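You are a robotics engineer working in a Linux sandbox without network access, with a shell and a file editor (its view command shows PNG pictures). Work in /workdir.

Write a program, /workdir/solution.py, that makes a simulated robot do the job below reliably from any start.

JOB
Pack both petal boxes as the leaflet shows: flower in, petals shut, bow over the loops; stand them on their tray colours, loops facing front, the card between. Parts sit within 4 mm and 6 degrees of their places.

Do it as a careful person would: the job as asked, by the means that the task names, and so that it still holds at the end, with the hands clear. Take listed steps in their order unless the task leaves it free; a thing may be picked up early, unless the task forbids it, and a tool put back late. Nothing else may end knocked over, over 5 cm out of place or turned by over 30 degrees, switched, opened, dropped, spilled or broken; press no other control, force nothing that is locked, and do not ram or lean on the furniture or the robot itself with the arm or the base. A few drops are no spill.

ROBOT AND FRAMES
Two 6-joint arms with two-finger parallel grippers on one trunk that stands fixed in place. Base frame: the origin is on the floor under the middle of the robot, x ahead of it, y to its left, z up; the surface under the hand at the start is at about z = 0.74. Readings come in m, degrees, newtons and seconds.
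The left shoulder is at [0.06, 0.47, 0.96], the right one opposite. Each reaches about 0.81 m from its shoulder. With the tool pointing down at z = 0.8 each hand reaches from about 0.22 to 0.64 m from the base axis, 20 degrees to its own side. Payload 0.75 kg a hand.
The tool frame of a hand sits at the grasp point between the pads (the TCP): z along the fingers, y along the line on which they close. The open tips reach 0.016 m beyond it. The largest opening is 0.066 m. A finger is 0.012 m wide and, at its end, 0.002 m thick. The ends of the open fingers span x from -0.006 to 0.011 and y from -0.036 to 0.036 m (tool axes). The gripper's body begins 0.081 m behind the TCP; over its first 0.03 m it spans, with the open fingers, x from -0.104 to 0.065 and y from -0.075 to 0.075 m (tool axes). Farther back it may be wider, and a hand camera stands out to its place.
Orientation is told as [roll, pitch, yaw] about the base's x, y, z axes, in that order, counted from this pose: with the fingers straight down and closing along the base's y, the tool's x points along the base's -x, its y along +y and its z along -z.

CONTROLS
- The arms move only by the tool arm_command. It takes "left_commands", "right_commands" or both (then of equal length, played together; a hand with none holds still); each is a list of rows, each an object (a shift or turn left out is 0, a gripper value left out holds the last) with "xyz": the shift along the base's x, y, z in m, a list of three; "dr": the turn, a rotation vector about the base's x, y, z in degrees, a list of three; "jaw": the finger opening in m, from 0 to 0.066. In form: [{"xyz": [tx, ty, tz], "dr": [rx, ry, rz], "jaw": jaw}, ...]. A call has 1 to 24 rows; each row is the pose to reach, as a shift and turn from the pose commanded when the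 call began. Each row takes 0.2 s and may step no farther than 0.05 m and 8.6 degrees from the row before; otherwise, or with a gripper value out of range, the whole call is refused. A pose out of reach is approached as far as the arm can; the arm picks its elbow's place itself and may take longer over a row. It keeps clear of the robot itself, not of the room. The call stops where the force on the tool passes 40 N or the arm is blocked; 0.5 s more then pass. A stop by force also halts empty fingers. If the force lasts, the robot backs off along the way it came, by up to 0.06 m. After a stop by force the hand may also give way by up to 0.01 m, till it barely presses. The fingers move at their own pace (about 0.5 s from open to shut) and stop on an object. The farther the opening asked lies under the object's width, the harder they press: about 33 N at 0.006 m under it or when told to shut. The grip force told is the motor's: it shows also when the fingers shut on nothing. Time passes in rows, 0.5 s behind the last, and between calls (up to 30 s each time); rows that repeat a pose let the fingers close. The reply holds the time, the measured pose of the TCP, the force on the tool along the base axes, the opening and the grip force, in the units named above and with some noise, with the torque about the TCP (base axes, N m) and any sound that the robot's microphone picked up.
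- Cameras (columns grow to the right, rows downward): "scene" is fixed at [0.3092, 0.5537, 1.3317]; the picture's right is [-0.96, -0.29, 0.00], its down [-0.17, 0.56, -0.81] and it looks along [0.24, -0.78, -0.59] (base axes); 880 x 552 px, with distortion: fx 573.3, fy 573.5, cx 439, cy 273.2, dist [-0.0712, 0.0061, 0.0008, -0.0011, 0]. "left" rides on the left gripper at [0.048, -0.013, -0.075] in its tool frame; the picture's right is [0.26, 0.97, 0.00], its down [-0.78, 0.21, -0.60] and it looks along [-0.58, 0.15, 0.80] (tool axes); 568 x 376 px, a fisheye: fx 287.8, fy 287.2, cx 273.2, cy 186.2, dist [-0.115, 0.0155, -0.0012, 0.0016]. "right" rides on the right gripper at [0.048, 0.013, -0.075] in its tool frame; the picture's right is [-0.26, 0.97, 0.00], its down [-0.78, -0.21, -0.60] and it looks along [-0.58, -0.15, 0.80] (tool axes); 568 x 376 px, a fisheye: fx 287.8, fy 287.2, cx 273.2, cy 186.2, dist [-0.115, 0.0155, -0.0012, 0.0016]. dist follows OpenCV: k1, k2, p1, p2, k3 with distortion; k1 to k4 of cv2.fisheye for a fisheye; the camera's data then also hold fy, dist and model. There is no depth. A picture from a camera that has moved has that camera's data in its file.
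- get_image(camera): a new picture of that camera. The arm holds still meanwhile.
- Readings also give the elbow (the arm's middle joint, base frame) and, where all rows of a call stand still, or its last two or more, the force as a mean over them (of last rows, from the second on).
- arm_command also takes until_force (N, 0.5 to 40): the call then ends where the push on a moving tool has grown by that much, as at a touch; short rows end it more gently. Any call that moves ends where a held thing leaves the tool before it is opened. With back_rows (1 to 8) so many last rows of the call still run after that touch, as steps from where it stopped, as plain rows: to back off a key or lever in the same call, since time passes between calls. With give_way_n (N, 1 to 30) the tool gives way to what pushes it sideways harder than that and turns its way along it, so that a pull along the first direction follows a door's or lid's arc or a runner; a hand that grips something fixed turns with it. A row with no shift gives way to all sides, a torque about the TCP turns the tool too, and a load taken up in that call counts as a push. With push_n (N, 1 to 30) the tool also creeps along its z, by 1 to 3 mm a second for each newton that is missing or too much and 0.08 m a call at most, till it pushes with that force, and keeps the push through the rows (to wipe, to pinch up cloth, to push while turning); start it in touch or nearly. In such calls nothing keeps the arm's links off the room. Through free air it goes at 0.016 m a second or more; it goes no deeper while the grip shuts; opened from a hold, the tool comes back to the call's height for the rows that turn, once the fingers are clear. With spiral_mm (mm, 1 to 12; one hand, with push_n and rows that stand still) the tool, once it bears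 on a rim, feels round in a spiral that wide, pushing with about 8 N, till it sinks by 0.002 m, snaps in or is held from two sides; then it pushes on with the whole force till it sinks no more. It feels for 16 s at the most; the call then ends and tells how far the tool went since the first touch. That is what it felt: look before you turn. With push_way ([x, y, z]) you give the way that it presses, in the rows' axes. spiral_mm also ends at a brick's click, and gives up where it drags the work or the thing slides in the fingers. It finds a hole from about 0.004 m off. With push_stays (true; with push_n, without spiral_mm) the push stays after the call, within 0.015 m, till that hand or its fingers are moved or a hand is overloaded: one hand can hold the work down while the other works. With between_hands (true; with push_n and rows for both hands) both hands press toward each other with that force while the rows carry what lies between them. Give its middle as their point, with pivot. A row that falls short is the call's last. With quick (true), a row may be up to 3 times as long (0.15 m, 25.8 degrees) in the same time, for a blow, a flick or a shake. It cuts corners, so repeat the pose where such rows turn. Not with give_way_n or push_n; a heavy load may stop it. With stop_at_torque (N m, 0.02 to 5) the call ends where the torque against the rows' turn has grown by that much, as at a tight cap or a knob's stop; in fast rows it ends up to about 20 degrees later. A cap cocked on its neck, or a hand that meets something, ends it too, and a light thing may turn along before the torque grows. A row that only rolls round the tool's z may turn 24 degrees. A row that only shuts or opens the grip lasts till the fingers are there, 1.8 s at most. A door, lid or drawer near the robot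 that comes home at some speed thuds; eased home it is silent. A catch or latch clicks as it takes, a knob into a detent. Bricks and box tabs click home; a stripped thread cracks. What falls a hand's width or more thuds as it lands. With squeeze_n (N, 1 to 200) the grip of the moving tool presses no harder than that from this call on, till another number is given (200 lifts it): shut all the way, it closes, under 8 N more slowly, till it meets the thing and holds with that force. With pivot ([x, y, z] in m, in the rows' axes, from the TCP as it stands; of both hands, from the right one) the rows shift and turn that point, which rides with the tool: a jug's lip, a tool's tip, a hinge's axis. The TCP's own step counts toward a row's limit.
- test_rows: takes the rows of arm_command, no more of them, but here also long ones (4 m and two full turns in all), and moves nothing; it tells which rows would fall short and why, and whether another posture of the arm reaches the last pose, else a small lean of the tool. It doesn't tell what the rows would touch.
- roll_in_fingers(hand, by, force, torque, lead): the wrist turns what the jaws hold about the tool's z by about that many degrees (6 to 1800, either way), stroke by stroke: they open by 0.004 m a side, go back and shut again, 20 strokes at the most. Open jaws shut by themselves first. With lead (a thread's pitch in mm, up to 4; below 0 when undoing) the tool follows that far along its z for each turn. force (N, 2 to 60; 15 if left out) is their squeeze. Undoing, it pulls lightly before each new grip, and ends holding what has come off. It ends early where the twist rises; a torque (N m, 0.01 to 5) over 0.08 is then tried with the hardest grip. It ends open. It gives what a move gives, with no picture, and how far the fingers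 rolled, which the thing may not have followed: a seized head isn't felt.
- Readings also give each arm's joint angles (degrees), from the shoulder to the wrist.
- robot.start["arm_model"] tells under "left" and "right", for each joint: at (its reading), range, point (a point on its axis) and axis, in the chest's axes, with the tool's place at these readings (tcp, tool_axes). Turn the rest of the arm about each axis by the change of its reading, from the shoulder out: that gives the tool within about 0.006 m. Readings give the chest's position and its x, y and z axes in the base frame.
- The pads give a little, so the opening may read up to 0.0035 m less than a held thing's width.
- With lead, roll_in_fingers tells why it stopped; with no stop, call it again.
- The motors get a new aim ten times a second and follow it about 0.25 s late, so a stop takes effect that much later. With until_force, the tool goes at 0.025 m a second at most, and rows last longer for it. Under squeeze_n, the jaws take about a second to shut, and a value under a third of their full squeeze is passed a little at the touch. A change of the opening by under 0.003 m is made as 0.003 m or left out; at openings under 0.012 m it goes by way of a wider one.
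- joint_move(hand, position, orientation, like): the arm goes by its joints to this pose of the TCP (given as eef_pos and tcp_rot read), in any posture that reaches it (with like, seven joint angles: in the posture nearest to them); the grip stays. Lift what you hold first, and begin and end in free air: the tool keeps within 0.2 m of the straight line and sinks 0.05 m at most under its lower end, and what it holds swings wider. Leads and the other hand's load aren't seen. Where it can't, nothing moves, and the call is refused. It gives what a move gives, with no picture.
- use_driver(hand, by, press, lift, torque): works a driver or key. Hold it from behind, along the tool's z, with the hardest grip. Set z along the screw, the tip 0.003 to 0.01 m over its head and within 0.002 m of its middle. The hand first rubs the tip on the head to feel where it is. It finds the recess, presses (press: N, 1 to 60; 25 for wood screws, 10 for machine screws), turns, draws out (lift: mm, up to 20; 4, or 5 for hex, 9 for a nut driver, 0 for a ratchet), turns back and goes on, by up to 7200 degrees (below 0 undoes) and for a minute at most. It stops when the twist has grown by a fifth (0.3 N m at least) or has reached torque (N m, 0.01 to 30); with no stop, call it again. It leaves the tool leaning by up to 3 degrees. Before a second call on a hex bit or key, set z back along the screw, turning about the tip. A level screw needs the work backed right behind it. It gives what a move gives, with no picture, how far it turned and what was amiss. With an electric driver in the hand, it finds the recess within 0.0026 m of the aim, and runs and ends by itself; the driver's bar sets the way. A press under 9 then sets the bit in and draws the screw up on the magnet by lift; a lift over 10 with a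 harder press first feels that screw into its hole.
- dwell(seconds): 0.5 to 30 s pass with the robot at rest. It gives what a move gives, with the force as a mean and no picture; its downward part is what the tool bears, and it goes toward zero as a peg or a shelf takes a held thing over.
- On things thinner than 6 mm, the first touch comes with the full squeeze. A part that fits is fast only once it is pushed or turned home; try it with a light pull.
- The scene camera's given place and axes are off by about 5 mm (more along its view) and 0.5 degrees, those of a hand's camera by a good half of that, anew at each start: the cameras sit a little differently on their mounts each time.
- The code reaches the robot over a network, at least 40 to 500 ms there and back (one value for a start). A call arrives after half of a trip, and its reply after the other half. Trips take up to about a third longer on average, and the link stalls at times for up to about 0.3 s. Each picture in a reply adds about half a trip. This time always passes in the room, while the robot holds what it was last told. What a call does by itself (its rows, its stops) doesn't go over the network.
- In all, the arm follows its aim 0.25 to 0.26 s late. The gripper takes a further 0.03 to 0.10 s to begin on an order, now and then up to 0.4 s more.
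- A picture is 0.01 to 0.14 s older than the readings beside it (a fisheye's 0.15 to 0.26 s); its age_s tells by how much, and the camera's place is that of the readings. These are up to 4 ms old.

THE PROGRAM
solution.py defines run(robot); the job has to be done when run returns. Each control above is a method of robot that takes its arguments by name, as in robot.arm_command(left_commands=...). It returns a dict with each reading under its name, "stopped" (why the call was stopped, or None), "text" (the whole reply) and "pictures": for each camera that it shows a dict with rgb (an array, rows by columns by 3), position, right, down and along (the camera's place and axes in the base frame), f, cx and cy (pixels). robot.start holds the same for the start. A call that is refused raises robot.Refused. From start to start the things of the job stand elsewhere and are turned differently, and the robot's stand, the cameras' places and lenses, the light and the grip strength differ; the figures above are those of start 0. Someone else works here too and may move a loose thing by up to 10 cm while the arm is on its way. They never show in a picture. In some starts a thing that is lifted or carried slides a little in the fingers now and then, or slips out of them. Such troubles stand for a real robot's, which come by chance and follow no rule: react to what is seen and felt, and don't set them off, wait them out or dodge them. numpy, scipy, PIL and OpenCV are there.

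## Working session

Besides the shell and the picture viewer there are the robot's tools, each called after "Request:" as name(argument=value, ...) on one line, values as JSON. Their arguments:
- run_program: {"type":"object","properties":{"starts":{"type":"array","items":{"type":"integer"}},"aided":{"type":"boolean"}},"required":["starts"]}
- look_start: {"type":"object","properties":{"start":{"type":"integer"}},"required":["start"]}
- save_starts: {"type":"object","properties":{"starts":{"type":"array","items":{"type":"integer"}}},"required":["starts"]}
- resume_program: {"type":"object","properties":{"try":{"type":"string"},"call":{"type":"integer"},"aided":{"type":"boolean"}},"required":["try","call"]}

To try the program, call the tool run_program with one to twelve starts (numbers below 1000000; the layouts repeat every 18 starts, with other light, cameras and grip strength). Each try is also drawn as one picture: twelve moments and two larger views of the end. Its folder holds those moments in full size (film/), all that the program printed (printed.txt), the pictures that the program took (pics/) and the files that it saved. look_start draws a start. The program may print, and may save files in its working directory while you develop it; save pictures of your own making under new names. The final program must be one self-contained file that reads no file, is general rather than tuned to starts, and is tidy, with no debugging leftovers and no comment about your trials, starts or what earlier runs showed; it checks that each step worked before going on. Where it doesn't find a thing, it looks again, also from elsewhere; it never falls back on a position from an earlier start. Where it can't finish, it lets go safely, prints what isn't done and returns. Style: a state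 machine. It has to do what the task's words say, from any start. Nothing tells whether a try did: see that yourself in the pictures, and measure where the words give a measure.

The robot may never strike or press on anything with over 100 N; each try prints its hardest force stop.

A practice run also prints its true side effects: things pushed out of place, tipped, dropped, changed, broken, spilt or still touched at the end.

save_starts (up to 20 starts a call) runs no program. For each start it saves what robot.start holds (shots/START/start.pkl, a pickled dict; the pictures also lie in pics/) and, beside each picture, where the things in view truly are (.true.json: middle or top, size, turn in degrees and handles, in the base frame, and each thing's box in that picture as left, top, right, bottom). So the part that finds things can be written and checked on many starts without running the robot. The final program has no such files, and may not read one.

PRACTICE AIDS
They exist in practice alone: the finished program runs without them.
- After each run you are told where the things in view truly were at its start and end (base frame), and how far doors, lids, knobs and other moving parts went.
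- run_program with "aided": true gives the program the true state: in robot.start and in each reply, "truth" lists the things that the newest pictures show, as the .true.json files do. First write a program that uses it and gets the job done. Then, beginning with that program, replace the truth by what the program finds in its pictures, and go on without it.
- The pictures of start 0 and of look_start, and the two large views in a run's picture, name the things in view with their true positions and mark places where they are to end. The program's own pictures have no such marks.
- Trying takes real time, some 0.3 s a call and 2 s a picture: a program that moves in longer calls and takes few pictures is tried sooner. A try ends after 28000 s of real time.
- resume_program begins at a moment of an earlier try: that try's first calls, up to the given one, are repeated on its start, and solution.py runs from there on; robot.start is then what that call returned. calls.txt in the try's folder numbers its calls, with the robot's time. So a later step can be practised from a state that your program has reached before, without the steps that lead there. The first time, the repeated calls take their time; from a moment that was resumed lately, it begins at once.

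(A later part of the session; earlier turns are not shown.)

Request:
resume_program(try="runs/059_start141", call=327, aided=true)

```text
start 141: the program ran to its end; ended at 773 s after 143 calls; force stops 0; side effects: none; picture: runs/061_start141/film.png
truly, at the start (base frame, m): wooden favour tray middle [0.594, -0.03, 0.749], turned -90.0 degrees; green favour box middle [0.326, -0.006, 0.74], turned -100.0 degrees; yellow wax rose middle [0.476, -0.049, 0.755], turned 175.0 degrees; ribbon bow middle [0.463, 0.188, 0.746], turned -11.0 degrees; pink favour box middle [0.463, -0.158, 0.74], turned -157.0 degrees; purple wax peony middle [0.443, -0.294, 0.75], turned -14.0 degrees; ribbon bow middle [0.352, -0.14, 0.746], turned -84.0 degrees; greeting card middle [0.584, -0.303, 0.773], turned -111.0 degrees; pink box left petal middle [0.482, -0.205, 0.752], turned to 72.2 degrees (shut 0.0, open 70.0); pink box back loop petal middle [0.411, -0.18, 0.757], turned to 72.1 degrees (shut 0.0, open 70.0); card holder middle [0.584, -0.303, 0.75], turned -111.0 degrees; pink box front loop petal middle [0.515, -0.136, 0.757], turned to 72.1 degrees (shut 0.0, open 70.0); pink box right petal middle [0.444, -0.112, 0.752], turned to 72.2 degrees (shut 0.0, open 70.0); green box front loop petal middle [0.335, 0.05, 0.757], turned to 72.1 degrees (shut 0.0, open 70.0); green box right petal middle [0.276, 0.002, 0.752], turned to 72.2 degrees (shut 0.0, open 70.0); green box left petal middle [0.376, -0.015, 0.752], turned to 72.2 degrees (shut 0.0, open 70.0)
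truly, at the end (base frame, m): wooden favour tray middle [0.342, 0.001, 0.749], turned -95.0 degrees; green favour box middle [0.328, 0.092, 0.755], turned -3.0 degrees; yellow wax rose middle [0.342, 0.098, 0.767], turned 65.0 degrees; ribbon bow middle [0.349, 0.091, 0.816], turned 177.0 degrees; pink favour box middle [0.334, -0.09, 0.746], turned -95.0 degrees; purple wax peony middle [0.326, -0.092, 0.757], turned -39.0 degrees; ribbon bow middle [0.334, -0.091, 0.81], turned -95.0 degrees; greeting card middle [0.584, -0.303, 0.773], turned -111.0 degrees; green wax tablet middle [0.459, 0.575, 0.785], turned -90.0 degrees; yellow wax tablet middle [0.459, 0.655, 0.785], turned -90.0 degrees; pink wax tablet middle [0.539, 0.575, 0.785], turned -90.0 degrees; tablet holder middle [0.499, 0.615, 0.75], turned -90.0 degrees; green box left petal middle [0.337, 0.122, 0.779], turned to 13.3 degrees (shut 0.0, open 70.0); blue wax tablet middle [0.539, 0.655, 0.785], turned -90.0 degrees; pink box back loop petal middle [0.332, -0.112, 0.779], turned to -0.0 degrees (shut 0.0, open 70.0); green box front loop petal middle [0.318, 0.093, 0.793], turned to -0.0 degrees (shut 0.0, open 70.0)
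truly, parts that move: pink box left petal turns from 0 (shut) to 70 (open) degrees: 72.2 at the start, -0 to 72.2 on the way, 16.7 at the end; pink box back loop petal turns from 0 (shut) to 70 (open) degrees: 72.1 at the start, -0 to 72.1 on the way, -0 at the end; pink box front loop petal turns from 0 (shut) to 70 (open) degrees: 72.1 at the start, -0 to 72.1 on the way, -0 at the end; pink box right petal turns from 0 (shut) to 70 (open) degrees: 72.2 at the start, -0 to 72.2 on the way, 12.5 at the end; green box front loop petal turns from 0 (shut) to 70 (open) degrees: 72.1 at the start, -0 to 72.1 on the way, -0 at the end; green box right petal turns from 0 (shut) to 70 (open) degrees: 72.2 at the start, -0 to 72.2 on the way, 18.6 at the end; green box left petal turns from 0 (shut) to 70 (open) degrees: 72.2 at the start, -0 to 72.2 on the way, 13.3 at the end; green box back loop petal turns from 0 (shut) to 70 (open) degrees: -0 at the start, -0 to 2.6 on the way, 1.9 at the end
STAND: injected drop
STAND: a move was stopped: stopped in row 11 (left hand): the force on the tool changed by as much as was asked; the commanded pose now lies on the row's line, as far along as the tool got
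STAND: the left hand's grip on its box is 38 mm wide
STAND: the left hand's grip on its box is 38 mm wide
STAND: injected drop
```

```bash
cd /workdir; cat runs/061_start141/notes.txt | tail -60; cat runs/061_start141/printed.txt | tail -20; cat dev/e53.py
```

```text
  c380 r pink box: fit 78 sight 50 sur 0 [333.5 -90.2 746.   85.3   0.    0.    0.    7.   -0.    7. ] true [331 -89 746] yaw -95.0 tilt 0.0 [-0.0, 7.6, -0.0, 5.8]
  c380 r pink box: fit 51 sight 67 sur 1 [333.3 -90.3 746.   85.3   0.   -0.    0.   14.    0.    8.3] true [331 -89 746] yaw -95.0 tilt 0.0 [-0.0, 7.6, -0.0, 5.8]
  c380 r pink box: fit 49 sight 74 sur 0 [333.7 -90.3 746.   85.2   0.   -0.    0.   25.    0.    5.4] true [331 -89 746] yaw -95.0 tilt 0.0 [-0.0, 7.6, -0.0, 5.8]
  c380 r pink box: fit 17 sight 60 sur 0 [333.4 -90.2 746.   85.6  -0.    0.    0.    6.3  -0.   25. ] true [331 -89 746] yaw -95.0 tilt 0.0 [-0.0, 7.6, -0.0, 5.8]
  call 381 stopped stopped in row 11 (left hand): the force on the tool changed by as much as was asked; the commanded pose now lies on the row's line, as far along as the tool got {'stopped in row 11 (left hand)': "the force on the tool changed by as much as was asked; the commanded pose now lies on the row's line, as far along as the tool got"}
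!! STAND: a move was stopped: stopped in row 11 (left hand): the force on the tool changed by as much as was asked; the commanded pose now lies on the row's line, as far along as the tool got
== call 381 t 612 real 127 STAND  -> RECOVER
== call 389 t 628 real 146 RECOVER  -> SURVEY
== call 390 t 628 real 147 SURVEY  -> CLEAR
== call 390 t 628 real 147 CLEAR  -> FETCH_TRAY
== call 390 t 628 real 147 FETCH_TRAY  -> STAND
  c393 l second bow: fit 72 sight 87 sur 1 [336.9  93.4 804.  -93.8  -1.5   0.3] true [338  96 815] yaw -92.0 tilt 18.0 
  c393 l green box: fit 32 sight 39 sur 0 [336.9  93.  746.  -93.7   0.   -0.    0.    4.7  -0.    5.1] true [336  79 753] yaw 88.0 tilt 14.0 [-0.0, 0.9, -0.0, 29.1]
  c393 l green box: fit 26 sight 49 sur 2 [337.4  93.1 746.  -93.3   0.    0.    0.   14.   -0.    8.2] true [336  79 753] yaw 88.0 tilt 14.0 [-0.0, 0.9, -0.0, 29.1]
  c393 l green box: fit 37 sight 51 sur 1 [337.   93.  746.  -93.7   0.    0.    0.   28.3  -0.    5.6] true [336  79 753] yaw 88.0 tilt 14.0 [-0.0, 0.9, -0.0, 29.1]
  c393 l green box: fit 10 sight 67 sur 0 [337.   93.  746.  -93.8   0.    0.    0.    4.   -0.   25. ] true [336  79 753] yaw 88.0 tilt 14.0 [-0.0, 0.9, -0.0, 29.1]
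  c396 r first bow: fit 95 sight 94 sur 1 [333.4 -90.2 804.   85.9  -2.1  -1.7] true [331 -88 810] yaw -95.0 tilt 4.0 
  c396 r pink box: fit 80 sight 53 sur 0 [333.6 -90.1 746.   85.4   0.    0.    0.    7.7  -0.    6.8] true [331 -89 746] yaw -95.0 tilt 0.0 [-0.0, 7.8, -0.0, 6.1]
  c396 r pink box: fit 77 sight 52 sur 3 [333.5 -90.2 746.   85.2  -0.    0.    0.    7.4  -0.    7.8] true [331 -89 746] yaw -95.0 tilt 0.0 [-0.0, 7.8, -0.0, 6.1]
  c396 r pink box: fit 47 sight 79 sur 0 [333.7 -90.2 746.   85.4   0.    0.    0.   25.   -0.    6. ] true [331 -89 746] yaw -95.0 tilt 0.0 [-0.0, 7.8, -0.0, 6.1]
  c396 r pink box: fit 20 sight 59 sur 0 [333.3 -90.3 746.   85.9  -0.    0.    0.    6.3   0.   25. ] true [331 -89 746] yaw -95.0 tilt 0.0 [-0.0, 7.8, -0.0, 6.1]
!! STAND: the left hand's grip on its box is 38 mm wide
== call 403 t 652 real 189 STAND  -> RECOVER
  call 405 stopped None {'heard': 'thud'}
== call 410 t 669 real 214 RECOVER  -> SURVEY
== call 411 t 669 real 216 SURVEY  -> CLEAR
== call 411 t 669 real 216 CLEAR  -> FETCH_TRAY
== call 411 t 669 real 216 FETCH_TRAY  -> STAND
  c414 r first bow: fit 94 sight 87 sur 1 [334.1 -90.  804.   86.2  -1.9  -0.6] true [333 -87 810] yaw -95.0 tilt 4.0 
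  c414 r pink box: fit 55 sight 51 sur 2 [334.5 -90.1 746.   85.8   0.    0.    0.    5.5  -0.   12. ] true [333 -88 746] yaw -95.0 tilt 0.0 [-0.0, 13.8, -0.0, 9.6]
  c414 r pink box: fit 65 sight 53 sur 1 [334.1 -90.3 746.   85.6   0.   -0.    0.   10.4   0.   13.9] true [333 -88 746] yaw -95.0 tilt 0.0 [-0.0, 13.8, -0.0, 9.6]
  c414 r pink box: fit 34 sight 75 sur 2 [334.7 -90.1 746.   85.8   0.    0.    0.   25.   -0.   11.4] true [333 -88 746] yaw -95.0 tilt 0.0 [-0.0, 13.8, -0.0, 9.6]
  c414 r pink box: fit 64 sight 52 sur 3 [333.3 -90.  746.   85.5  -0.   -0.    0.    6.1   0.   18.3] true [333 -88 746] yaw -95.0 tilt 0.0 [-0.0, 13.8, -0.0, 9.6]
  c417 l second bow: fit 60 sight 85 sur 3 [340.   93.  804.  -90.   -0.7  -0.3] true [343  94 816] yaw -88.0 tilt 18.0 
  c417 l green box: fit 26 sight 31 sur 1 [340.1  92.7 746.  -89.9   0.    0.    0.    5.   -0.    1.4] true [345  75 754] yaw 92.0 tilt 16.0 [0.9, 1.6, -0.0, 30.4]
  c417 l green box: fit 30 sight 31 sur 3 [340.9  92.9 746.  -89.6   0.    0.    0.   14.    0.    5.7] true [345  75 754] yaw 92.0 tilt 16.0 [0.9, 1.6, -0.0, 30.4]
  c417 l green box: fit 22 sight 37 sur 1 [340.3  92.6 746.  -89.8   0.    0.    0.   25.   -0.    2.1] true [345  75 754] yaw 92.0 tilt 16.0 [0.9, 1.6, -0.0, 30.4]
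  c417 l green box: fit 2 sight 44 sur 0 [339.6  92.9 746.  -90.2   0.   -0.   -0.    4.9  -0.   25. ] true [345  75 754] yaw 92.0 tilt 16.0 [0.9, 1.6, -0.0, 30.4]
!! STAND: the left hand's grip on its box is 38 mm wide
== call 424 t 693 real 255 STAND  -> RECOVER
== call 431 t 710 real 282 RECOVER  -> SURVEY
== call 432 t 710 real 284 SURVEY  -> CLEAR
== call 432 t 710 real 284 CLEAR  -> FETCH_TRAY
== call 432 t 710 real 284 FETCH_TRAY  -> STAND
  c435 r first bow: fit 98 sight 88 sur 1 [334.3 -89.5 804.   86.3  -2.2  -1. ] true [333 -86 810] yaw -95.0 tilt 4.0 
  c435 r pink box: fit 31 sight 26 sur 0 [334.5 -89.5 746.   86.3  -0.    0.   -0.    5.4  -0.    5. ] true [333 -88 746] yaw -95.0 tilt 0.0 [-0.0, 24.9, -0.0, 4.3]
  c435 r pink box: fit 67 sight 59 sur 5 [334.7 -89.7 746.   86.    0.    0.    0.    6.6   0.   24. ] true [333 -88 746] yaw -95.0 tilt 0.0 [-0.0, 24.9, -0.0, 4.3]
  c435 r pink box: fit 10 sight 47 sur 0 [334.5 -89.5 746.   86.3  -0.    0.   -0.   25.   -0.    4. ] true [333 -88 746] yaw -95.0 tilt 0.0 [-0.0, 24.9, -0.0, 4.3]
  c435 r pink box: fit 73 sight 54 sur 0 [334.4 -89.6 746.   85.8   0.    0.    0.    5.1  -0.   25.1] true [333 -88 746] yaw -95.0 tilt 0.0 [-0.0, 24.9, -0.0, 4.3]
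  c438 l second bow: fit 80 sight 75 sur 7 [345.   91.3 804.  -93.3  -1.3   1. ] true [350  91 816] yaw -94.0 tilt 17.0 
  c438 l green box: fit 37 sight 39 sur 3 [345.8  91.2 746.  -92.9   0.    0.   -0.   12.9  -0.    5. ] true [348  71 755] yaw 86.0 tilt 17.0 [1.8, 16.0, -0.0, 16.0]
  c438 l green box: fit 34 sight 54 sur 1 [344.9  91.3 746.  -93.3  -0.    0.    0.   18.    0.   16.9] true [348  71 755] yaw 86.0 tilt 17.0 [1.8, 16.0, -0.0, 16.0]
  c438 l green box: fit 37 sight 36 sur 1 [344.5  91.3 746.  -93.1  -0.   -0.    0.   20.    0.    4. ] true [348  71 755] yaw 86.0 tilt 17.0 [1.8, 16.0, -0.0, 16.0]
  c438 l green box: fit 37 sight 58 sur 4 [346.   91.2 746.  -93.   -0.    0.    0.   11.9  -0.   21.9] true [348  71 755] yaw 86.0 tilt 17.0 [1.8, 16.0, -0.0, 16.0]
  c449 l green box: fit 51 sight 50 sur 2 [  -4.5   -0.2  -32.6 -179.9   -0.1    1.5   -0.1    0.2    0.8    0.3] true [329  94 776] yaw -3.0 tilt 17.0 [1.9, -0.0, -0.0, -0.0]
dropped t 755 tray [0.342, 0.001] -95.0 ('g', -3.0, [1.9, -0.0, -0.0, -0.0]) ('p', -95.0, [-0.0, 12.3, -0.0, 11.9])
!! STAND: injected drop
== call 459 t 755 real 374 STAND  -> FINISH
== call 469 t 773 real 399 FINISH  -> END
END tray [0.342, 0.001] -95 | g [1, -22] z15 yaw 2 tilt 18 [1.9, 13.3, -0.0, 18.6] fl [-7, 13] z12 t18 bow [-1, 21] z61 y0 t18 | p [1, 0] z6 yaw -90 tilt 0 [-0.0, 16.7, -0.0, 12.5] fl [3, -8] z11 t0 bow [1, 0] z64 y0 t3 | card [282, 268] z33 y-16 t0
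STAND: injected drop
STAND: a move was stopped: stopped in row 11 (left hand): the force on the tool changed by as much as was asked; the commanded pose now lies on the row's line, as far along as the tool got
STAND: the left hand's grip on its box is 38 mm wide
STAND: the left hand's grip on its box is 38 mm wide
STAND: injected drop
DROPS={'green':[],'pink':[]}
LOST=[]; _sh=Packer.still_held
Packer.still_held=lambda p:(LOST.pop() and False) if LOST else _sh(p)
_tb=Packer.turn_box
def _tb2(p,colour):
    if not DROPS[colour]: return _tb(p,colour)
    a=DROPS[colour].pop(0); name,hand=colour+' box',p.hand_of(colour)
    p.arms.jaw(hand,0,squeeze_n=8); p.hold(hand,name,GRIPS['shut box']); floor,yaw=p.world[name][:3],p.world[name][3]-p.twist_of(colour); s=p.side_of(colour)
    p.go(hand,*[p.pose_for((floor+UP*z,Rz(b))) for z,b in ((0,yaw),(0.021,yaw),(0.021,yaw),(0.021,yaw-a*s))],step=0.007)
    p.arms.jaw(hand,OPEN,squeeze_n=200); p.go(hand,p.pose_for((floor+UP*0.021,Rz(yaw-(a+12)*s))))
    LOST.append(1)
    peek(p,'dropped',None); raise Trouble('injected drop')
Packer.turn_box=_tb2
def main(p):
    undump(p,'/workdir/runs/059_start141/s327.pkl'); DROPS['green']+=[35]; DROPS['pink']+=[2,60]; drive(p,Task(State.CARD),most=7)
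```

```bash
cd /workdir; cat src/d_job.py
```

```text
# ---------------------------------------------------------------- the job

FLOWER_OF = {"green": "rose", "pink": "peony"}
BENCH = np.array([0.33, 0.0, TABLE])     # here both hands can point straight down into the tray
RESTING = 0.016                          # height of an open box's floor as it rests on a pocket's rim
ABOVE, PINCH, BOW_SEAT = 0.105, 0.022, 0.058     # heights over a box's floor: fingers to look and to pinch, the bow
ROCKING = [0.001, 0.001, 0.0005, 1, 0.5, 0.5, 4, 4, 4, 4]        # how much it may have shifted there since it was seen
WEDGED, OVERTWIST = 4.0, 6.0             # a box's twist when it is wedged in its pocket; how much farther the soft wrist is sent
PLAY = 9.7                               # what both side petals of a wedged box gape together
NEARLY_SHUT, SHUT = 7.0, 5.6             # the most that a side petal may gape during the work, and at its end


def from_rectangle(points, where, half):
    """The level distances of points from a rectangle in a frame."""
    return np.linalg.norm(np.maximum(np.abs((points - where[0]) @ where[1])[:, :2] - half, 0), axis=1)


def side_profile(angle):
    """Distances from the box's middle, and heights, along a side petal."""
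    origin, axes = petal_frame(0, angle)
    return (origin + SIDE_EDGE @ axes.T).T[::2]


def petal_tips(box):
    return [side_profile(angle)[0, -1] for angle in box[[7, 9]]]


def pocket_under(box):
    """The middle of the floor of the pocket against whose walls a box's petals lean."""
    out = (POCKET_RIM - POCKET_FLOOR) * np.sin(np.radians(box[6:]))
    return np.r_[box[:2], TABLE + POCKET_FLOOR] + Rz(box[3]) @ np.r_[out[:2] - out[2:], 0] / 2


def nearest(goals, to):
    return min(goals, key=lambda goal: np.abs(goal[1][1] - to[1]).sum())[1]


class Packer(Hands):
    """The steps of the job; each checks its own outcome and raises Trouble where it is amiss."""

    def __init__(self, robot):
        super().__init__(robot)
        self.robot = robot
        self.tray_fetched = False
        self.bows = {}              # the bow that sits on each box
        self.wedged = False         # whether the pockets keep the boxes shut
        self.surveys = 0

    # ------------------------------------------------------------ looking

    def missing(self, names=THINGS):
        return [name for name in names if self.eyes.sightings[name] < 2]

    def take_in(self, view):
        for name in THINGS:
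            if name in self.eyes.loose:
                self.eyes.sight(view, name)
        if self.eyes.sightings["card"] and "card" in self.eyes.loose:
            card = self.world["card"]
            self.holder = np.r_[card[:2], TABLE], Rz(card[3])

    def wake(self):
        start = self.robot.start["pictures"]
        for hand in SIDE:
            self.eyes.view(hand, start[hand])
        self.take_in(self.eyes.view("scene", start["scene"]))
        for hand in SIDE:
            self.arms.jump(hand, postures(hand, *raised(self.rest_pose(hand), 0.025))[0])

    def survey(self):
        """Look over the table, each time from other places; after the first time only until nothing is missing."""
        self.take_in(self.eyes.view("scene"))
        lower, aside = 0.03 * (self.surveys % 3), 20 * (self.surveys % 2)
        for hand, side in SIDE.items():
            for x, y, yaw, tilt in ((0.26, 0.12, 15, 0), (0.38, 0.15, 60, 15), (0.5, 0.28, -15, 0), (0.52, 0.36, 105, 0)):
                if self.missing() or not self.surveys:
                    self.travel(hand, at_tip([x, -y * side, TABLE + 0.26 - lower], pointing((yaw - aside) * side, tilt)))
                    self.take_in(self.eyes.view(hand))
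        self.surveys += 1
        if self.missing(THINGS if self.tray_fetched else ("green box", "pink box", "tray", "card")):
            raise Trouble("not found: " + ", ".join(self.missing()))

    # ------------------------------------------------------------ making room

    def bench(self):
        """The tray's frame while it is worked on."""
        return BENCH, Rz(90 * np.sign(wrap(self.world["tray"][3])))

    def lane(self, start, end):
        """Frames along which the tray slides clear of the card's holder."""
        holder = placed(HOLDER, *self.holder)[1]
        lanes = []
        for corner in ((start[0] + end[0]) / 2, np.r_[start[0][0], end[0][1:]], np.r_[end[0][0], start[0][1:]]):
            middle = corner, turn(turn_of(end[1] @ start[1].T) / 2) @ start[1]
            frames = [start] + between(start, middle, 0.012, 2) + between(middle, end, 0.012, 2)
            lanes.append((min(0.015, *(from_rectangle(holder, where, TRAY_HALF).min() for where in frames)), frames))
        return max(lanes, key=lambda lane: lane[0])[1]

    def room_left(self, points):
        """How far points stay from the places that the tray and the open boxes on it need."""
        lane = [] if self.tray_fetched else self.lane(frame(self.world["tray"]), self.bench())[::2]
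        return np.min([from_rectangle(points, self.bench(), half) for half in ((0.19, 0.04), (0.14, 0.075))]
                      + [from_rectangle(points, where, TRAY_HALF) for where in lane], 0)

    def pocket(self, colour, z=0.0):
        p, R = frame(self.world["tray"])
        return p + R @ [POCKET_AT[colour], 0, z]

    def side_of(self, colour):
        """1 where this colour's pocket lies to the left on the bench, -1 to the right."""
        return np.sign(self.bench()[1][1, 0] * POCKET_AT[colour])

    def bow_of(self, colour):
        spare = [name for name in BOWS if name not in self.bows.values()]
        return self.bows.get(colour) or max(spare, key=lambda name: self.world[name][1] * self.side_of(colour))

    def free_spots(self, name, toward, in_lane=False):
        """Goals on the table for a thing, the cheaper the nearer to a point."""
        kind, now = kind_of(name), self.world[name]
        others = cKDTree(self.obstacles(name)[:, :2])
        own = self.points(name, lying(name)[0])[::7]
        middles = np.array([[x, y, TABLE] for x in np.arange(0.25, 0.56, 0.025) for y in np.arange(-0.425, 0.43, 0.025)])
        away = np.linalg.norm(middles[:, :2] - toward, axis=1)
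        goals = []
        for yaw in range(0, 180, 45 if kind == "box" else 180):
            outlines = (middles[:, None] + own @ Rz(yaw).T) * [1, 1, 0]
            apart = others.query(outlines[..., :2])[0].min(1)
            free = (apart > 0.018) & (np.abs(outlines[..., 1]).max(1) < 0.465) & (outlines[..., 0].min(1) > STAND_FRONT + 0.008)
            if in_lane:
                free &= away < np.linalg.norm(now[:2] - toward) - 0.05
            else:
                free &= self.room_left(outlines.reshape(-1, 3)).reshape(len(middles), -1).min(1) > 0.024
            costs = 12 * away + 60 * np.maximum(0, 0.045 - apart)
            turns = (yaw, yaw + 180) if kind == "box" else now[3] + np.arange(0, 360, 45)
            goals += [(cost, (middle, Rz(a))) for cost, middle in zip(costs[free], middles[free]) for a in turns]
        return goals

    def set_aside(self, name, goals, *hosts):
        transfer = self.reach_for(name, goals, *hosts)
        self.close_on(name, transfer)
        self.carry(transfer.goal)
        self.go(transfer.hand, raised(self.pose_for(transfer.goal), 0.001), step=0.01)
        self.let_go([0.005, 0.005, 0.0003, 4, 0.2, 0.2, 4])
        self.lay_flat(name)
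        if not self.look(transfer.hand, name):
            self.eyes.fallen.add(name)
            self.eyes.lose(name)
            raise Trouble(f"the {name} is not where it was put")

    def lay_flat(self, name):
        """Believe a thing to lie on the table, about where it is thought to be."""
        values, spread = lying(name)
        values[[0, 1, 3]], spread[:2] = self.world[name][[0, 1, 3]], 0.006
        self.world.put(name, values, spread * np.r_[1, 1, 1, 0.5, 1, 1, [2] * (len(values) - 6)])
        self.eyes.loose.add(name)
        self.eyes.fallen.discard(name)

    def ways_to_clear(self, blocking, bays):
        """Moves that make way, as (thing, goals, the most it may cost), the most useful first."""
        boxes = [name for name in blocking if kind_of(name) == "box"]
        small = [name for name in bays if kind_of(name) != "box" and self.eyes.sightings[name]]
        for name in boxes:
            yield name, self.free_spots(name, bays[name]), 6
        for box in boxes:
            for name in small:
                if np.linalg.norm(self.world[name][:2] - bays[box]) < 0.11:
                    yield name, [goal for goal in self.free_spots(name, bays[box] * 1.3)
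                                 if np.linalg.norm(goal[1][0][:2] - bays[box]) > 0.135], 12
            yield box, self.free_spots(box, bays[box], in_lane=True), 12
        for name in blocking:
            yield name, self.free_spots(name, bays[name]), np.inf

    def bay(self, colour):
        """About where things wait for the arm that packs this box."""
        return np.array([0.3, 0.3 * self.side_of(colour)])

    def bays(self):
        return {name: self.bay(colour) for colour, flower in FLOWER_OF.items()
                for name in (colour + " box", flower, self.bow_of(colour)) if name in self.eyes.loose}

    def blocking(self):
        """The things that lie on the table in the tray's way."""
        tray = frame(self.world["tray"])
        return [name for name in THINGS if name in self.bays() and self.eyes.sightings[name]
                and from_rectangle(self.world[name][None, :3], tray, TRAY_HALF)[0] > 0 and self.room_left(self.points(name)).min() < 0.012]

    def on_bench(self):
        p, R = frame(self.world["tray"])
        return np.linalg.norm(p - BENCH) < 0.02 and abs(turn_of(R @ self.bench()[1].T)[2]) < 8

    def clear(self):
        """Move the things that lie in the tray's way."""
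        if all(colour + " box" in self.eyes.loose for colour in POCKET_AT):
            self.tray_fetched = self.on_bench()
        for _ in range(14):
            for name, goals, limit in self.ways_to_clear(self.blocking(), self.bays()):
                transfer = self.plan(name, goals)
                if transfer and transfer.cost < limit:
                    self.set_aside(name, goals)
                    break
            else:
                break
        if self.blocking():
            raise Trouble("cannot clear away: " + ", ".join(self.blocking()))
        if self.missing():
            raise Trouble("not found: " + ", ".join(self.missing()))

    def fetch_tray(self):
        """Open the fingers into the corners of a pocket and slide the tray to the bench."""
        if self.tray_fetched:
            return
        self.take_in(self.eyes.view("scene"))
        transfer = self.reach_for("tray", [(0, self.bench())])
        if self.blocking():
            raise Trouble("in the tray's way: " + ", ".join(self.blocking()))
        hand, start = transfer.hand, frame(self.world["tray"])
        self.close_on("tray", transfer)
        self.go(hand, *[self.pose_for(where) for where in self.lane(start, transfer.goal)], free=False)
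        self.let_go([0.005, 0.005, 0.0003, 3, 0.2, 0.2])
        self.lay_flat("tray")
        if not self.look(hand, "tray"):
            self.eyes.lose("tray")
            raise Trouble("the tray is not where it was slid")
        if not self.on_bench():
            raise Trouble("the tray did not come along")
        self.tray_fetched = True

    # ------------------------------------------------------------ the flowers

    def within_reach(self, name, goals, colour):
        """Hand a thing over by way of the table where no arm takes it to its goal with ease."""
        transfer = self.plan(name, goals, colour + " box")
        if name in self.eyes.loose and (transfer is None or transfer.cost > 7):
            self.set_aside(name, self.free_spots(name, self.bay(colour)), colour + " box")

    def set_out(self, colour):
        """Rest the open box on its pocket, with the loops along the tray."""
        name = colour + " box"

        def goals():
            return [(0, (self.pocket(colour, RESTING), Rz(self.world["tray"][3] + a))) for a in (0, 180)]
        self.within_reach(name, goals(), colour)
        for _ in range(4):
            transfer = self.reach_for(name, goals())
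            hand = transfer.hand
            self.close_on(name, transfer)
            self.carry(transfer.goal)
            before = self.pocket(colour)
            self.look(hand, "tray")
            if np.linalg.norm(self.pocket(colour) - before) > 0.02:
                raise Trouble("the tray has been moved")
            place = self.pose_for(nearest(goals(), transfer.goal))
            self.hover(hand, raised(place, 0.03))
            self.go(hand, raised(place, 0.002), step=0.008)
            self.let_go([0.003, 0.003, 0.0007, 3, 2, 2, 9])
            if name not in self.look(hand, name, "tray"):
                self.eyes.lose(name)
                raise Trouble(f"the {name} is not on its pocket")
            box = self.world[name]
            if (np.linalg.norm((box[:3] - self.pocket(colour))[:2]) < 0.0035 and np.hypot(*box[4:6]) < 5
                    and abs(wrap(box[3] - self.world["tray"][3], 180)) < 4):
                return self.eyes.loose.discard("tray")
        raise Trouble(f"the {name} does not sit square on its pocket")

    def flower(self, colour):
        """Stand the flower in the middle of the box."""
        name, box = FLOWER_OF[colour], colour + " box"

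        def goals():
            return [(0, (self.world[box][:3] + UP * 0.001, Rz(self.world[name][3] + a))) for a in range(0, 360, 30)]
        self.within_reach(name, goals(), colour)
        for _ in range(4):
            transfer = self.reach_for(name, goals(), box)
            hand = transfer.hand
            self.close_on(name, transfer)
            self.carry(transfer.goal)
            self.world.loosen(box, ROCKING)
            self.check_held(box)
            place = self.pose_for((self.world[box][:3] + UP * 0.001, transfer.goal[1]))
            self.hover(hand, raised(place, 0.01))
            self.go(hand, place, step=0.005)
            self.let_go([0.003, 0.003, 0.001, 0.1, 0.1, 0.1])
            self.world.loosen(box, ROCKING)
            if len(self.look(hand, box, name)) < 2:
                raise Trouble(f"the {name} does not show in its box")
            if np.linalg.norm(self.world[name][:2] - self.world[box][:2]) < 0.002:
                return self.packed.add(name)
        raise Trouble(f"the {name} does not stand in the middle of its box")

    # ------------------------------------------------------------ the petals

    def hand_of(self, colour):
        return "left" if self.side_of(colour) > 0 else "right"

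    def faces_front(self, colour):
        return abs(wrap(self.world[colour + " box"][3] - self.world["tray"][3], 180)) > 45

    def twist_of(self, colour):
        """How far a box is from square with its pocket."""
        return wrap(self.world[colour + " box"][3] - self.world["tray"][3], 90)
< truncated lines 303-374 >
... flat = box[6:].mean() > 60
            start = np.r_[self.world[FLOWER_OF[colour] if flat else name][:2], box[2]]
            end = np.r_[start[:2] + np.clip((self.pocket(colour) - start)[:2], -0.003, 0.003), TABLE + level]
            view = self.press_flower(colour, start, end)
            guesses = [[*end[:2], TABLE + z, box[3], 0, 0, *[angle] * 4]
                       for z, angle in ((level - 0.002, 18), (level, 30), (RESTING - 0.001, 55))]
            if not self.eyes.choose(view, name, guesses, [0.002, 0.002, 0.0015, 2, 1.5, 1.5, 9, 9, 9, 9], (20, 12, 8, 5, 3, 3)):
                raise Trouble(f"the {name} does not show in its pocket")
            if sum(petal_tips(self.world[name])) < OPEN + 0.004:
                return
        raise Trouble(f"the {name}'s petals stay too wide for the fingers")

    def both(self, function):
        """For each hand, what a function gives for the colour of its box."""
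        return {self.hand_of(colour): function(colour) for colour in POCKET_AT}

    def way_round(self, colour):
        """Waypoints that slide the fingers down the outside of a box's side petals.

        Where these gape widely, the hand leans, and the lower finger first pushes the wider petal in.
        """
        box, R, (radii, heights) = self.world[colour + " box"], self.tool_over(colour), side_profile(9)
        tips, narrowest = petal_tips(box), OPEN if self.wedged else 0.055
        wider = Rz(box[3])[:, 1] * (1 if tips[0] > tips[1] else -1)
        middle, sweep = box[:3] + wider * abs(tips[0] - tips[1]) / 2, max(0, (sum(tips) - OPEN) / 2 + 0.007)
        leant = turn(np.cross(UP, wider) * 11 * (sweep > 0)) @ R
        return [at_tip(middle + wider * sweep * side + UP * z, axes) for side, z, axes in (
            (1, 0.09, leant), (1, 0.078, leant), (1, 0.066, leant), (1, 0.066, leant), (1, 0.055, leant), (1, 0.055, leant),
            (-1, 0.055, leant), (-1, 0.055, leant), (-1, 0.047, R))] + [
            (*at_tip(pocket_under(box) + UP * z, R), np.clip(2 * np.interp(z, heights, radii) + 0.003, narrowest, OPEN))
            for z in np.arange(0.044, PINCH, -0.004)]

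    def straddle(self):
        """Bring each hand's fingers round its box."""
        for colour in sorted(POCKET_AT, key=lambda colour: abs(self.arms[self.hand_of(colour)].pose[0][1])):
            self.over_box(colour, alone=False)
        self.together(self.both(self.way_round), free=False, squeeze_n=5, until_force=15)
        for colour in POCKET_AT:
            box = self.world[colour + " box"]
            self.expect(colour + " box", (pocket_under(box), Rz(box[3])), [0.001] * 3 + [1] * 4, [0] * 4)
        self.centre(0.0008)

    def centre(self, within):
        """Centre the hands on their boxes, and leave their joints without strain."""
        goals = self.both(lambda colour: at_tip(self.world[colour + " box"][:3] + UP * PINCH,
                                                self.tool_over(colour, WEDGED * self.side_of(colour) if self.wedged else None)))
        self.together({hand: [goal, goal] for hand, goal in goals.items()})
        self.arms.settle(goals, within)
        self.arms.relax()

    def pinch(self):
        """Press the side petals shut, so gently that the flowers do not shift."""
        least, most = GRIPS["shut box"].widths
        self.arms.jaws(SIDE, 0, squeeze_n=3)
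        for hand in SIDE:
            if not least < self.arms[hand].width < most:
                self.wedged = False
                raise Trouble(f"the {hand} hand's grip on its box is {self.arms[hand].width * 1000:.0f} mm wide")

    def wedge(self):
        """Twist the pinched boxes, against each other so that the tray stays, until the pockets' walls shut the loop
        petals and keep all four shut; then ease the fingers off."""
        twists = self.both(lambda colour: OVERTWIST + (0 if self.wedged else WEDGED - self.twist_of(colour) * self.side_of(colour)))
        self.arms.jaws(SIDE, 0, squeeze_n=20)
        self.arms.roll({hand: [angle / 2, angle, angle] for hand, angle in twists.items()})
        self.arms.jaws(SIDE, 0, 2, squeeze_n=1.5)
        self.arms.jaws(SIDE, OPEN, 2)
        self.arms.roll({hand: [-OVERTWIST] * 2 for hand in SIDE})
        self.wedged = True
        for colour in POCKET_AT:
            box = self.world[colour + " box"]
            self.expect(colour + " box", (box[:3], Rz(box[3] + WEDGED * self.side_of(colour) - self.twist_of(colour))), [0.001] * 3 + [1] * 4)

    def side_petals(self, colour):
        """Measure the side petals' angles of a box that stands between its hand's fingers; None where they don't show."""
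        name, view = colour + " box", self.eyes.view(self.hand_of(colour))
        box = gauge(view, self.world.camera(view), colour, self.world[name])
        if box is None:
            return None
        self.expect(name, (np.r_[box[:2], TABLE + POCKET_FLOOR], Rz(box[3])), [0.001, 0.001, 0.0003, 1, 0.2, 0.2, 1], box[6:])
        return box[[7, 9]] if box[7] + box[9] > PLAY - 1 else None      # less than the play: a finger touches one

    def gape(self):
        """The side petals' angles of both boxes, which also tell where the tray has crept."""
        angles = {colour: self.side_petals(colour) for colour in POCKET_AT}
        green, pink = (pocket_under(self.world[colour + " box"]) for colour in POCKET_AT)
        self.expect("tray", (np.r_[(green + pink)[:2] / 2, TABLE], Rz(heading(pink - green))), [0.002, 0.002, 0.0003, 1, 0.2, 0.2])
        return angles

    def off_centre(self, colour):
        box, pose = self.world[colour + " box"], self.arms[self.hand_of(colour)].pose
        return (abs((tip_of(pose) - box[:3]) @ Rz(box[3])[:, 1]) > 0.0015
                or np.linalg.norm(turn_of(pose[1] @ self.tool_over(colour).T)) > 3)

    def toward_wider(self, colour, angles):
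        """A shift that takes a box toward the side petal which gapes more."""
        lopsided = 0 if angles is None else angles[0] - angles[1]
        return Rz(self.world[colour + " box"][3])[:, 1] * np.clip(0.0002 * lopsided, -0.0006, 0.0006)

    def even_out(self, limit):
        """Wedge the straddled boxes anew until no side petal gapes over the limit."""
        unseen = 0
        for cycle in range(12):
            angles = self.gape()
            if any(pair is None for pair in angles.values()):
                unseen += 1
            elif np.max(list(angles.values())) <= limit + 0.03 * cycle:
                return self.rise()
            if unseen > 2:
                raise Trouble("the gaps between the petals do not show")
            if not cycle or any(map(self.off_centre, POCKET_AT)):
                self.centre(0.0004)
            self.arms.shift(self.both(lambda colour: self.toward_wider(colour, angles[colour])))
            self.pinch()
            self.wedge()
        raise Trouble("the petals do not stay shut")

    def rise(self):
        """Draw the open fingers up from round the boxes."""
        self.together({hand: [raised(self.arms[hand].pose, z) for z in np.linspace(0, ABOVE - PINCH, 7)] for hand in SIDE}, squeeze_n=200)

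    def shut(self, limit=NEARLY_SHUT):
        """Press the side petals shut, then the loop petals."""
        self.straddle()
        if not self.wedged:
            self.pinch()
            self.wedge()
        self.even_out(limit)

    def tighten(self):
        self.shut(SHUT)

    # ------------------------------------------------------------ bows, places and card

    def seat_of_bow(self, colour, yaw=0):
        box = self.world[colour + " box"]
        return box[:3] + UP * BOW_SEAT, Rz(box[3] + yaw)

    def slide_in(self, goal, height, deeper, step):
        """Lower the held thing straight into a frame from a height; gives whether it went in, else it is raised again."""
        hand, place = self.holding.hand, self.pose_for(goal)
        width = self.arms[hand].width
        self.go(hand, raised(place, height + 0.007))
        self.hover(hand, raised(place, height))
        self.go(hand, *[raised(place, -deeper)] * 2, step=step, free=False)
        if self.arms[hand].pose[0][2] < place[0][2] + 0.005 and abs(self.arms[hand].width - width) < 0.002:
            return True
        self.go(hand, raised(place, height + 0.007), step=0.01, free=False)
        return False

    def bow(self, colour):
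        """Slide a bow down over both loops."""
        name, box = self.bow_of(colour), colour + " box"

        def goals():
            return [(0, self.seat_of_bow(colour, a)) for a in (0, 180)]
        self.within_reach(name, goals(), colour)
        transfer = self.reach_for(name, goals(), box)
        hand = transfer.hand
        self.close_on(name, transfer)
        self.carry(transfer.goal)
        p, R = self.arms[hand].pose
        for back in (0.03, 0.045, 0.015):
            self.go(hand, (p - back * R[:, 0] * [1, 1, 0], R))
            if self.check_held(box) and self.slide_in(nearest(goals(), transfer.goal), 0.033, 0.002, 0.004):
                break
        else:
            raise Trouble(f"the bow does not slide over the {box}'s loops")
        self.let_go([0.002, 0.002, 0.002, 3, 3, 3])
        if name not in self.look(hand, box, name) or np.linalg.norm(self.world[name][:3] - self.seat_of_bow(colour)[0]) > 0.005:
            raise Trouble(f"the bow does not sit on the {box}")
        self.packed.add(name)
        self.bows[colour] = name

    def turn_box(self, colour):
        """Lift the pinched box out of its pocket and stand it there with the loops facing front."""
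        name, hand = colour + " box", self.hand_of(colour)
        self.arms.jaw(hand, 0, squeeze_n=GRIPS["shut box"].squeeze)
        self.hold(hand, name, GRIPS["shut box"])
        floor, yaw = self.world[name][:3], self.world[name][3] - self.twist_of(colour)
        turned = yaw - 90 * self.side_of(colour)
        self.go(hand, *[self.pose_for((floor + UP * z, Rz(a))) for z, a in ((0, yaw), (0.021, yaw), (0.021, yaw), (0.021, turned))],
                step=0.007)
        for _ in range(3):
            self.check_held()
            if self.slide_in((floor, Rz(turned)), 0.019, 0.001, 0.003):
                break
        else:
            raise Trouble(f"the {name} does not go into its pocket")
        self.holding = None
        self.expect(name, (floor, Rz(turned)), [0.002, 0.002, 0.0003, 1.5, 0.2, 0.2, 1], [0, 5, 0, 5])

    def stand(self):
        """Turn one box after the other, while the other hand keeps its box shut and the tray in place."""
        self.straddle()
        if self.wedged:
            self.gape()
            self.centre(0.0004)
        self.pinch()
        self.wedged = False
        for colour in POCKET_AT:
            if not self.faces_front(colour):
                self.turn_box(colour)
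        self.arms.relax()
        self.wedge()
        self.even_out(NEARLY_SHUT)

    def card(self):
        """Stand the card in the tray's slot, turned until its ends touch both walls, which then keep it upright."""
        def goal(turned=0):
            tray, yaw = self.world["tray"], self.world["card"][3]
            return tray[:3] + UP * POCKET_FLOOR, Rz(yaw + wrap(tray[3] - yaw, 180) + turned)
        transfer = self.reach_for("card", [(0, goal())])
        hand = transfer.hand
        self.close_on("card", transfer)
        self.carry(transfer.goal)
        p, R = raised(self.pose_for(transfer.goal), 0.035)
        for back in (0, -0.012, 0.006, -0.006, 0.012, 0):
            self.go(hand, (p - R[:, 1] * HAND_CAMERA[hand][0][1] - back * R[:, 0] * [1, 1, 0], R))
            self.touch_down(TABLE + TRAY_TOP)
            if not self.check_held("tray"):
                continue
            above = raised(self.pose_for(goal()), 0.016)
            self.go(hand, raised(above, 0.007))
            self.hover(hand, above)
            self.feel_down(hand, above, 0.017)
            if self.held_frame()[0][2] < TABLE + POCKET_FLOOR + 0.004:
                break
            self.go(hand, raised(above, 0.007), step=0.01, free=False)
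        else:
            raise Trouble("the card does not go into its slot")
        self.go(hand, *[self.pose_for((self.held_frame()[0], goal(4)[1]))] * 2, free=False)
        self.arms.jaw(hand, 0, 2, squeeze_n=1.5)
        self.let_go([0.002, 0.002, 0.002, 2, 3, 3])

    def card_lean(self):
        """Look along the card from above; gives by how much it leans."""
        hand, (middle, axes) = self.hand_of("pink"), frame(self.world["tray"])
        p, R = at_tip(middle + UP * 0.096, pointing(-90 * SIDE[hand] + wrap(heading(axes[:, 0]) - 90, 180), 0))
        self.travel(hand, (p - R[:, 1] * HAND_CAMERA[hand][0][1], R))
        guesses = [[*values_of(middle + UP * POCKET_RIM - leant[:, 2] * (POCKET_RIM - POCKET_FLOOR), leant), TRAY_TOP - POCKET_FLOOR]
                   for leant in (axes @ turn([lean, 0, 0]) for lean in (-8, -4, 0, 4, 8))]
        if not self.eyes.choose(self.eyes.view(hand), "card", guesses, [0.002, 0.002, 0.0005, 1.5, 3, 3, 0.0005], (12, 8, 5, 3, 3)):
            raise Trouble("the card does not stand in its slot")
        return abs(np.degrees(np.arcsin(frame(self.world["card"])[1][:, 2] @ axes[:, 1])))

    def upright(self):
        """Set the card anew while it leans; gives whether it had to be touched."""
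        for touches in range(3):
            if self.card_lean() < 4.8:
                return touches > 0
            self.card()
        raise Trouble("the card does not stay upright")

    # ------------------------------------------------------------ after a trouble

    def put_back(self):
        """Set a thing that is still held down where it was taken; one that has slipped out is to be sought."""
        (hand, name, grip, _), held = self.holding, self.still_held()
        if held and name != "tray" and np.linalg.norm(self.held_frame()[0] - self.taken_from[0]) > 0.005:
            self.carry(self.taken_from)
            self.hover(hand, raised(self.pose_for(self.taken_from), 0.016))
            self.go(hand, self.pose_for(self.taken_from), step=0.005, free=False)
        self.let_go([0.005, 0.005, 0.001, 4, 2, 2, 6])
        if grip is GRIPS["shut box"]:
            self.expect(name, (self.taken_from[0] + UP * 0.006, Rz(self.world[name][3])), [0.004, 0.004, 0.006, 12, 1, 1, 6], [0, 15, 0, 15])
        elif not held:
            self.eyes.lose(name)
        elif self.taken_from[0][2] < TABLE + 0.003:
            self.lay_flat(name)

    def let_all_go(self):
        """Empty both hands and take them out of the way."""
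        if self.holding:
            self.put_back()
        for hand in SIDE:
            if self.arms[hand].width > GRIPS["shut box"].widths[0]:
                self.arms.jaw(hand, OPEN, 2)
            pose = self.arms[hand].pose
            if tip_of(pose)[2] < TABLE + 0.11:
                self.go(hand, drawn_back(pose, TABLE + 0.11 - tip_of(pose)[2]), step=0.012, free=False)
            self.arms.jaw(hand, OPEN, squeeze_n=200)
        for hand in SIDE:
            self.park(hand)
```

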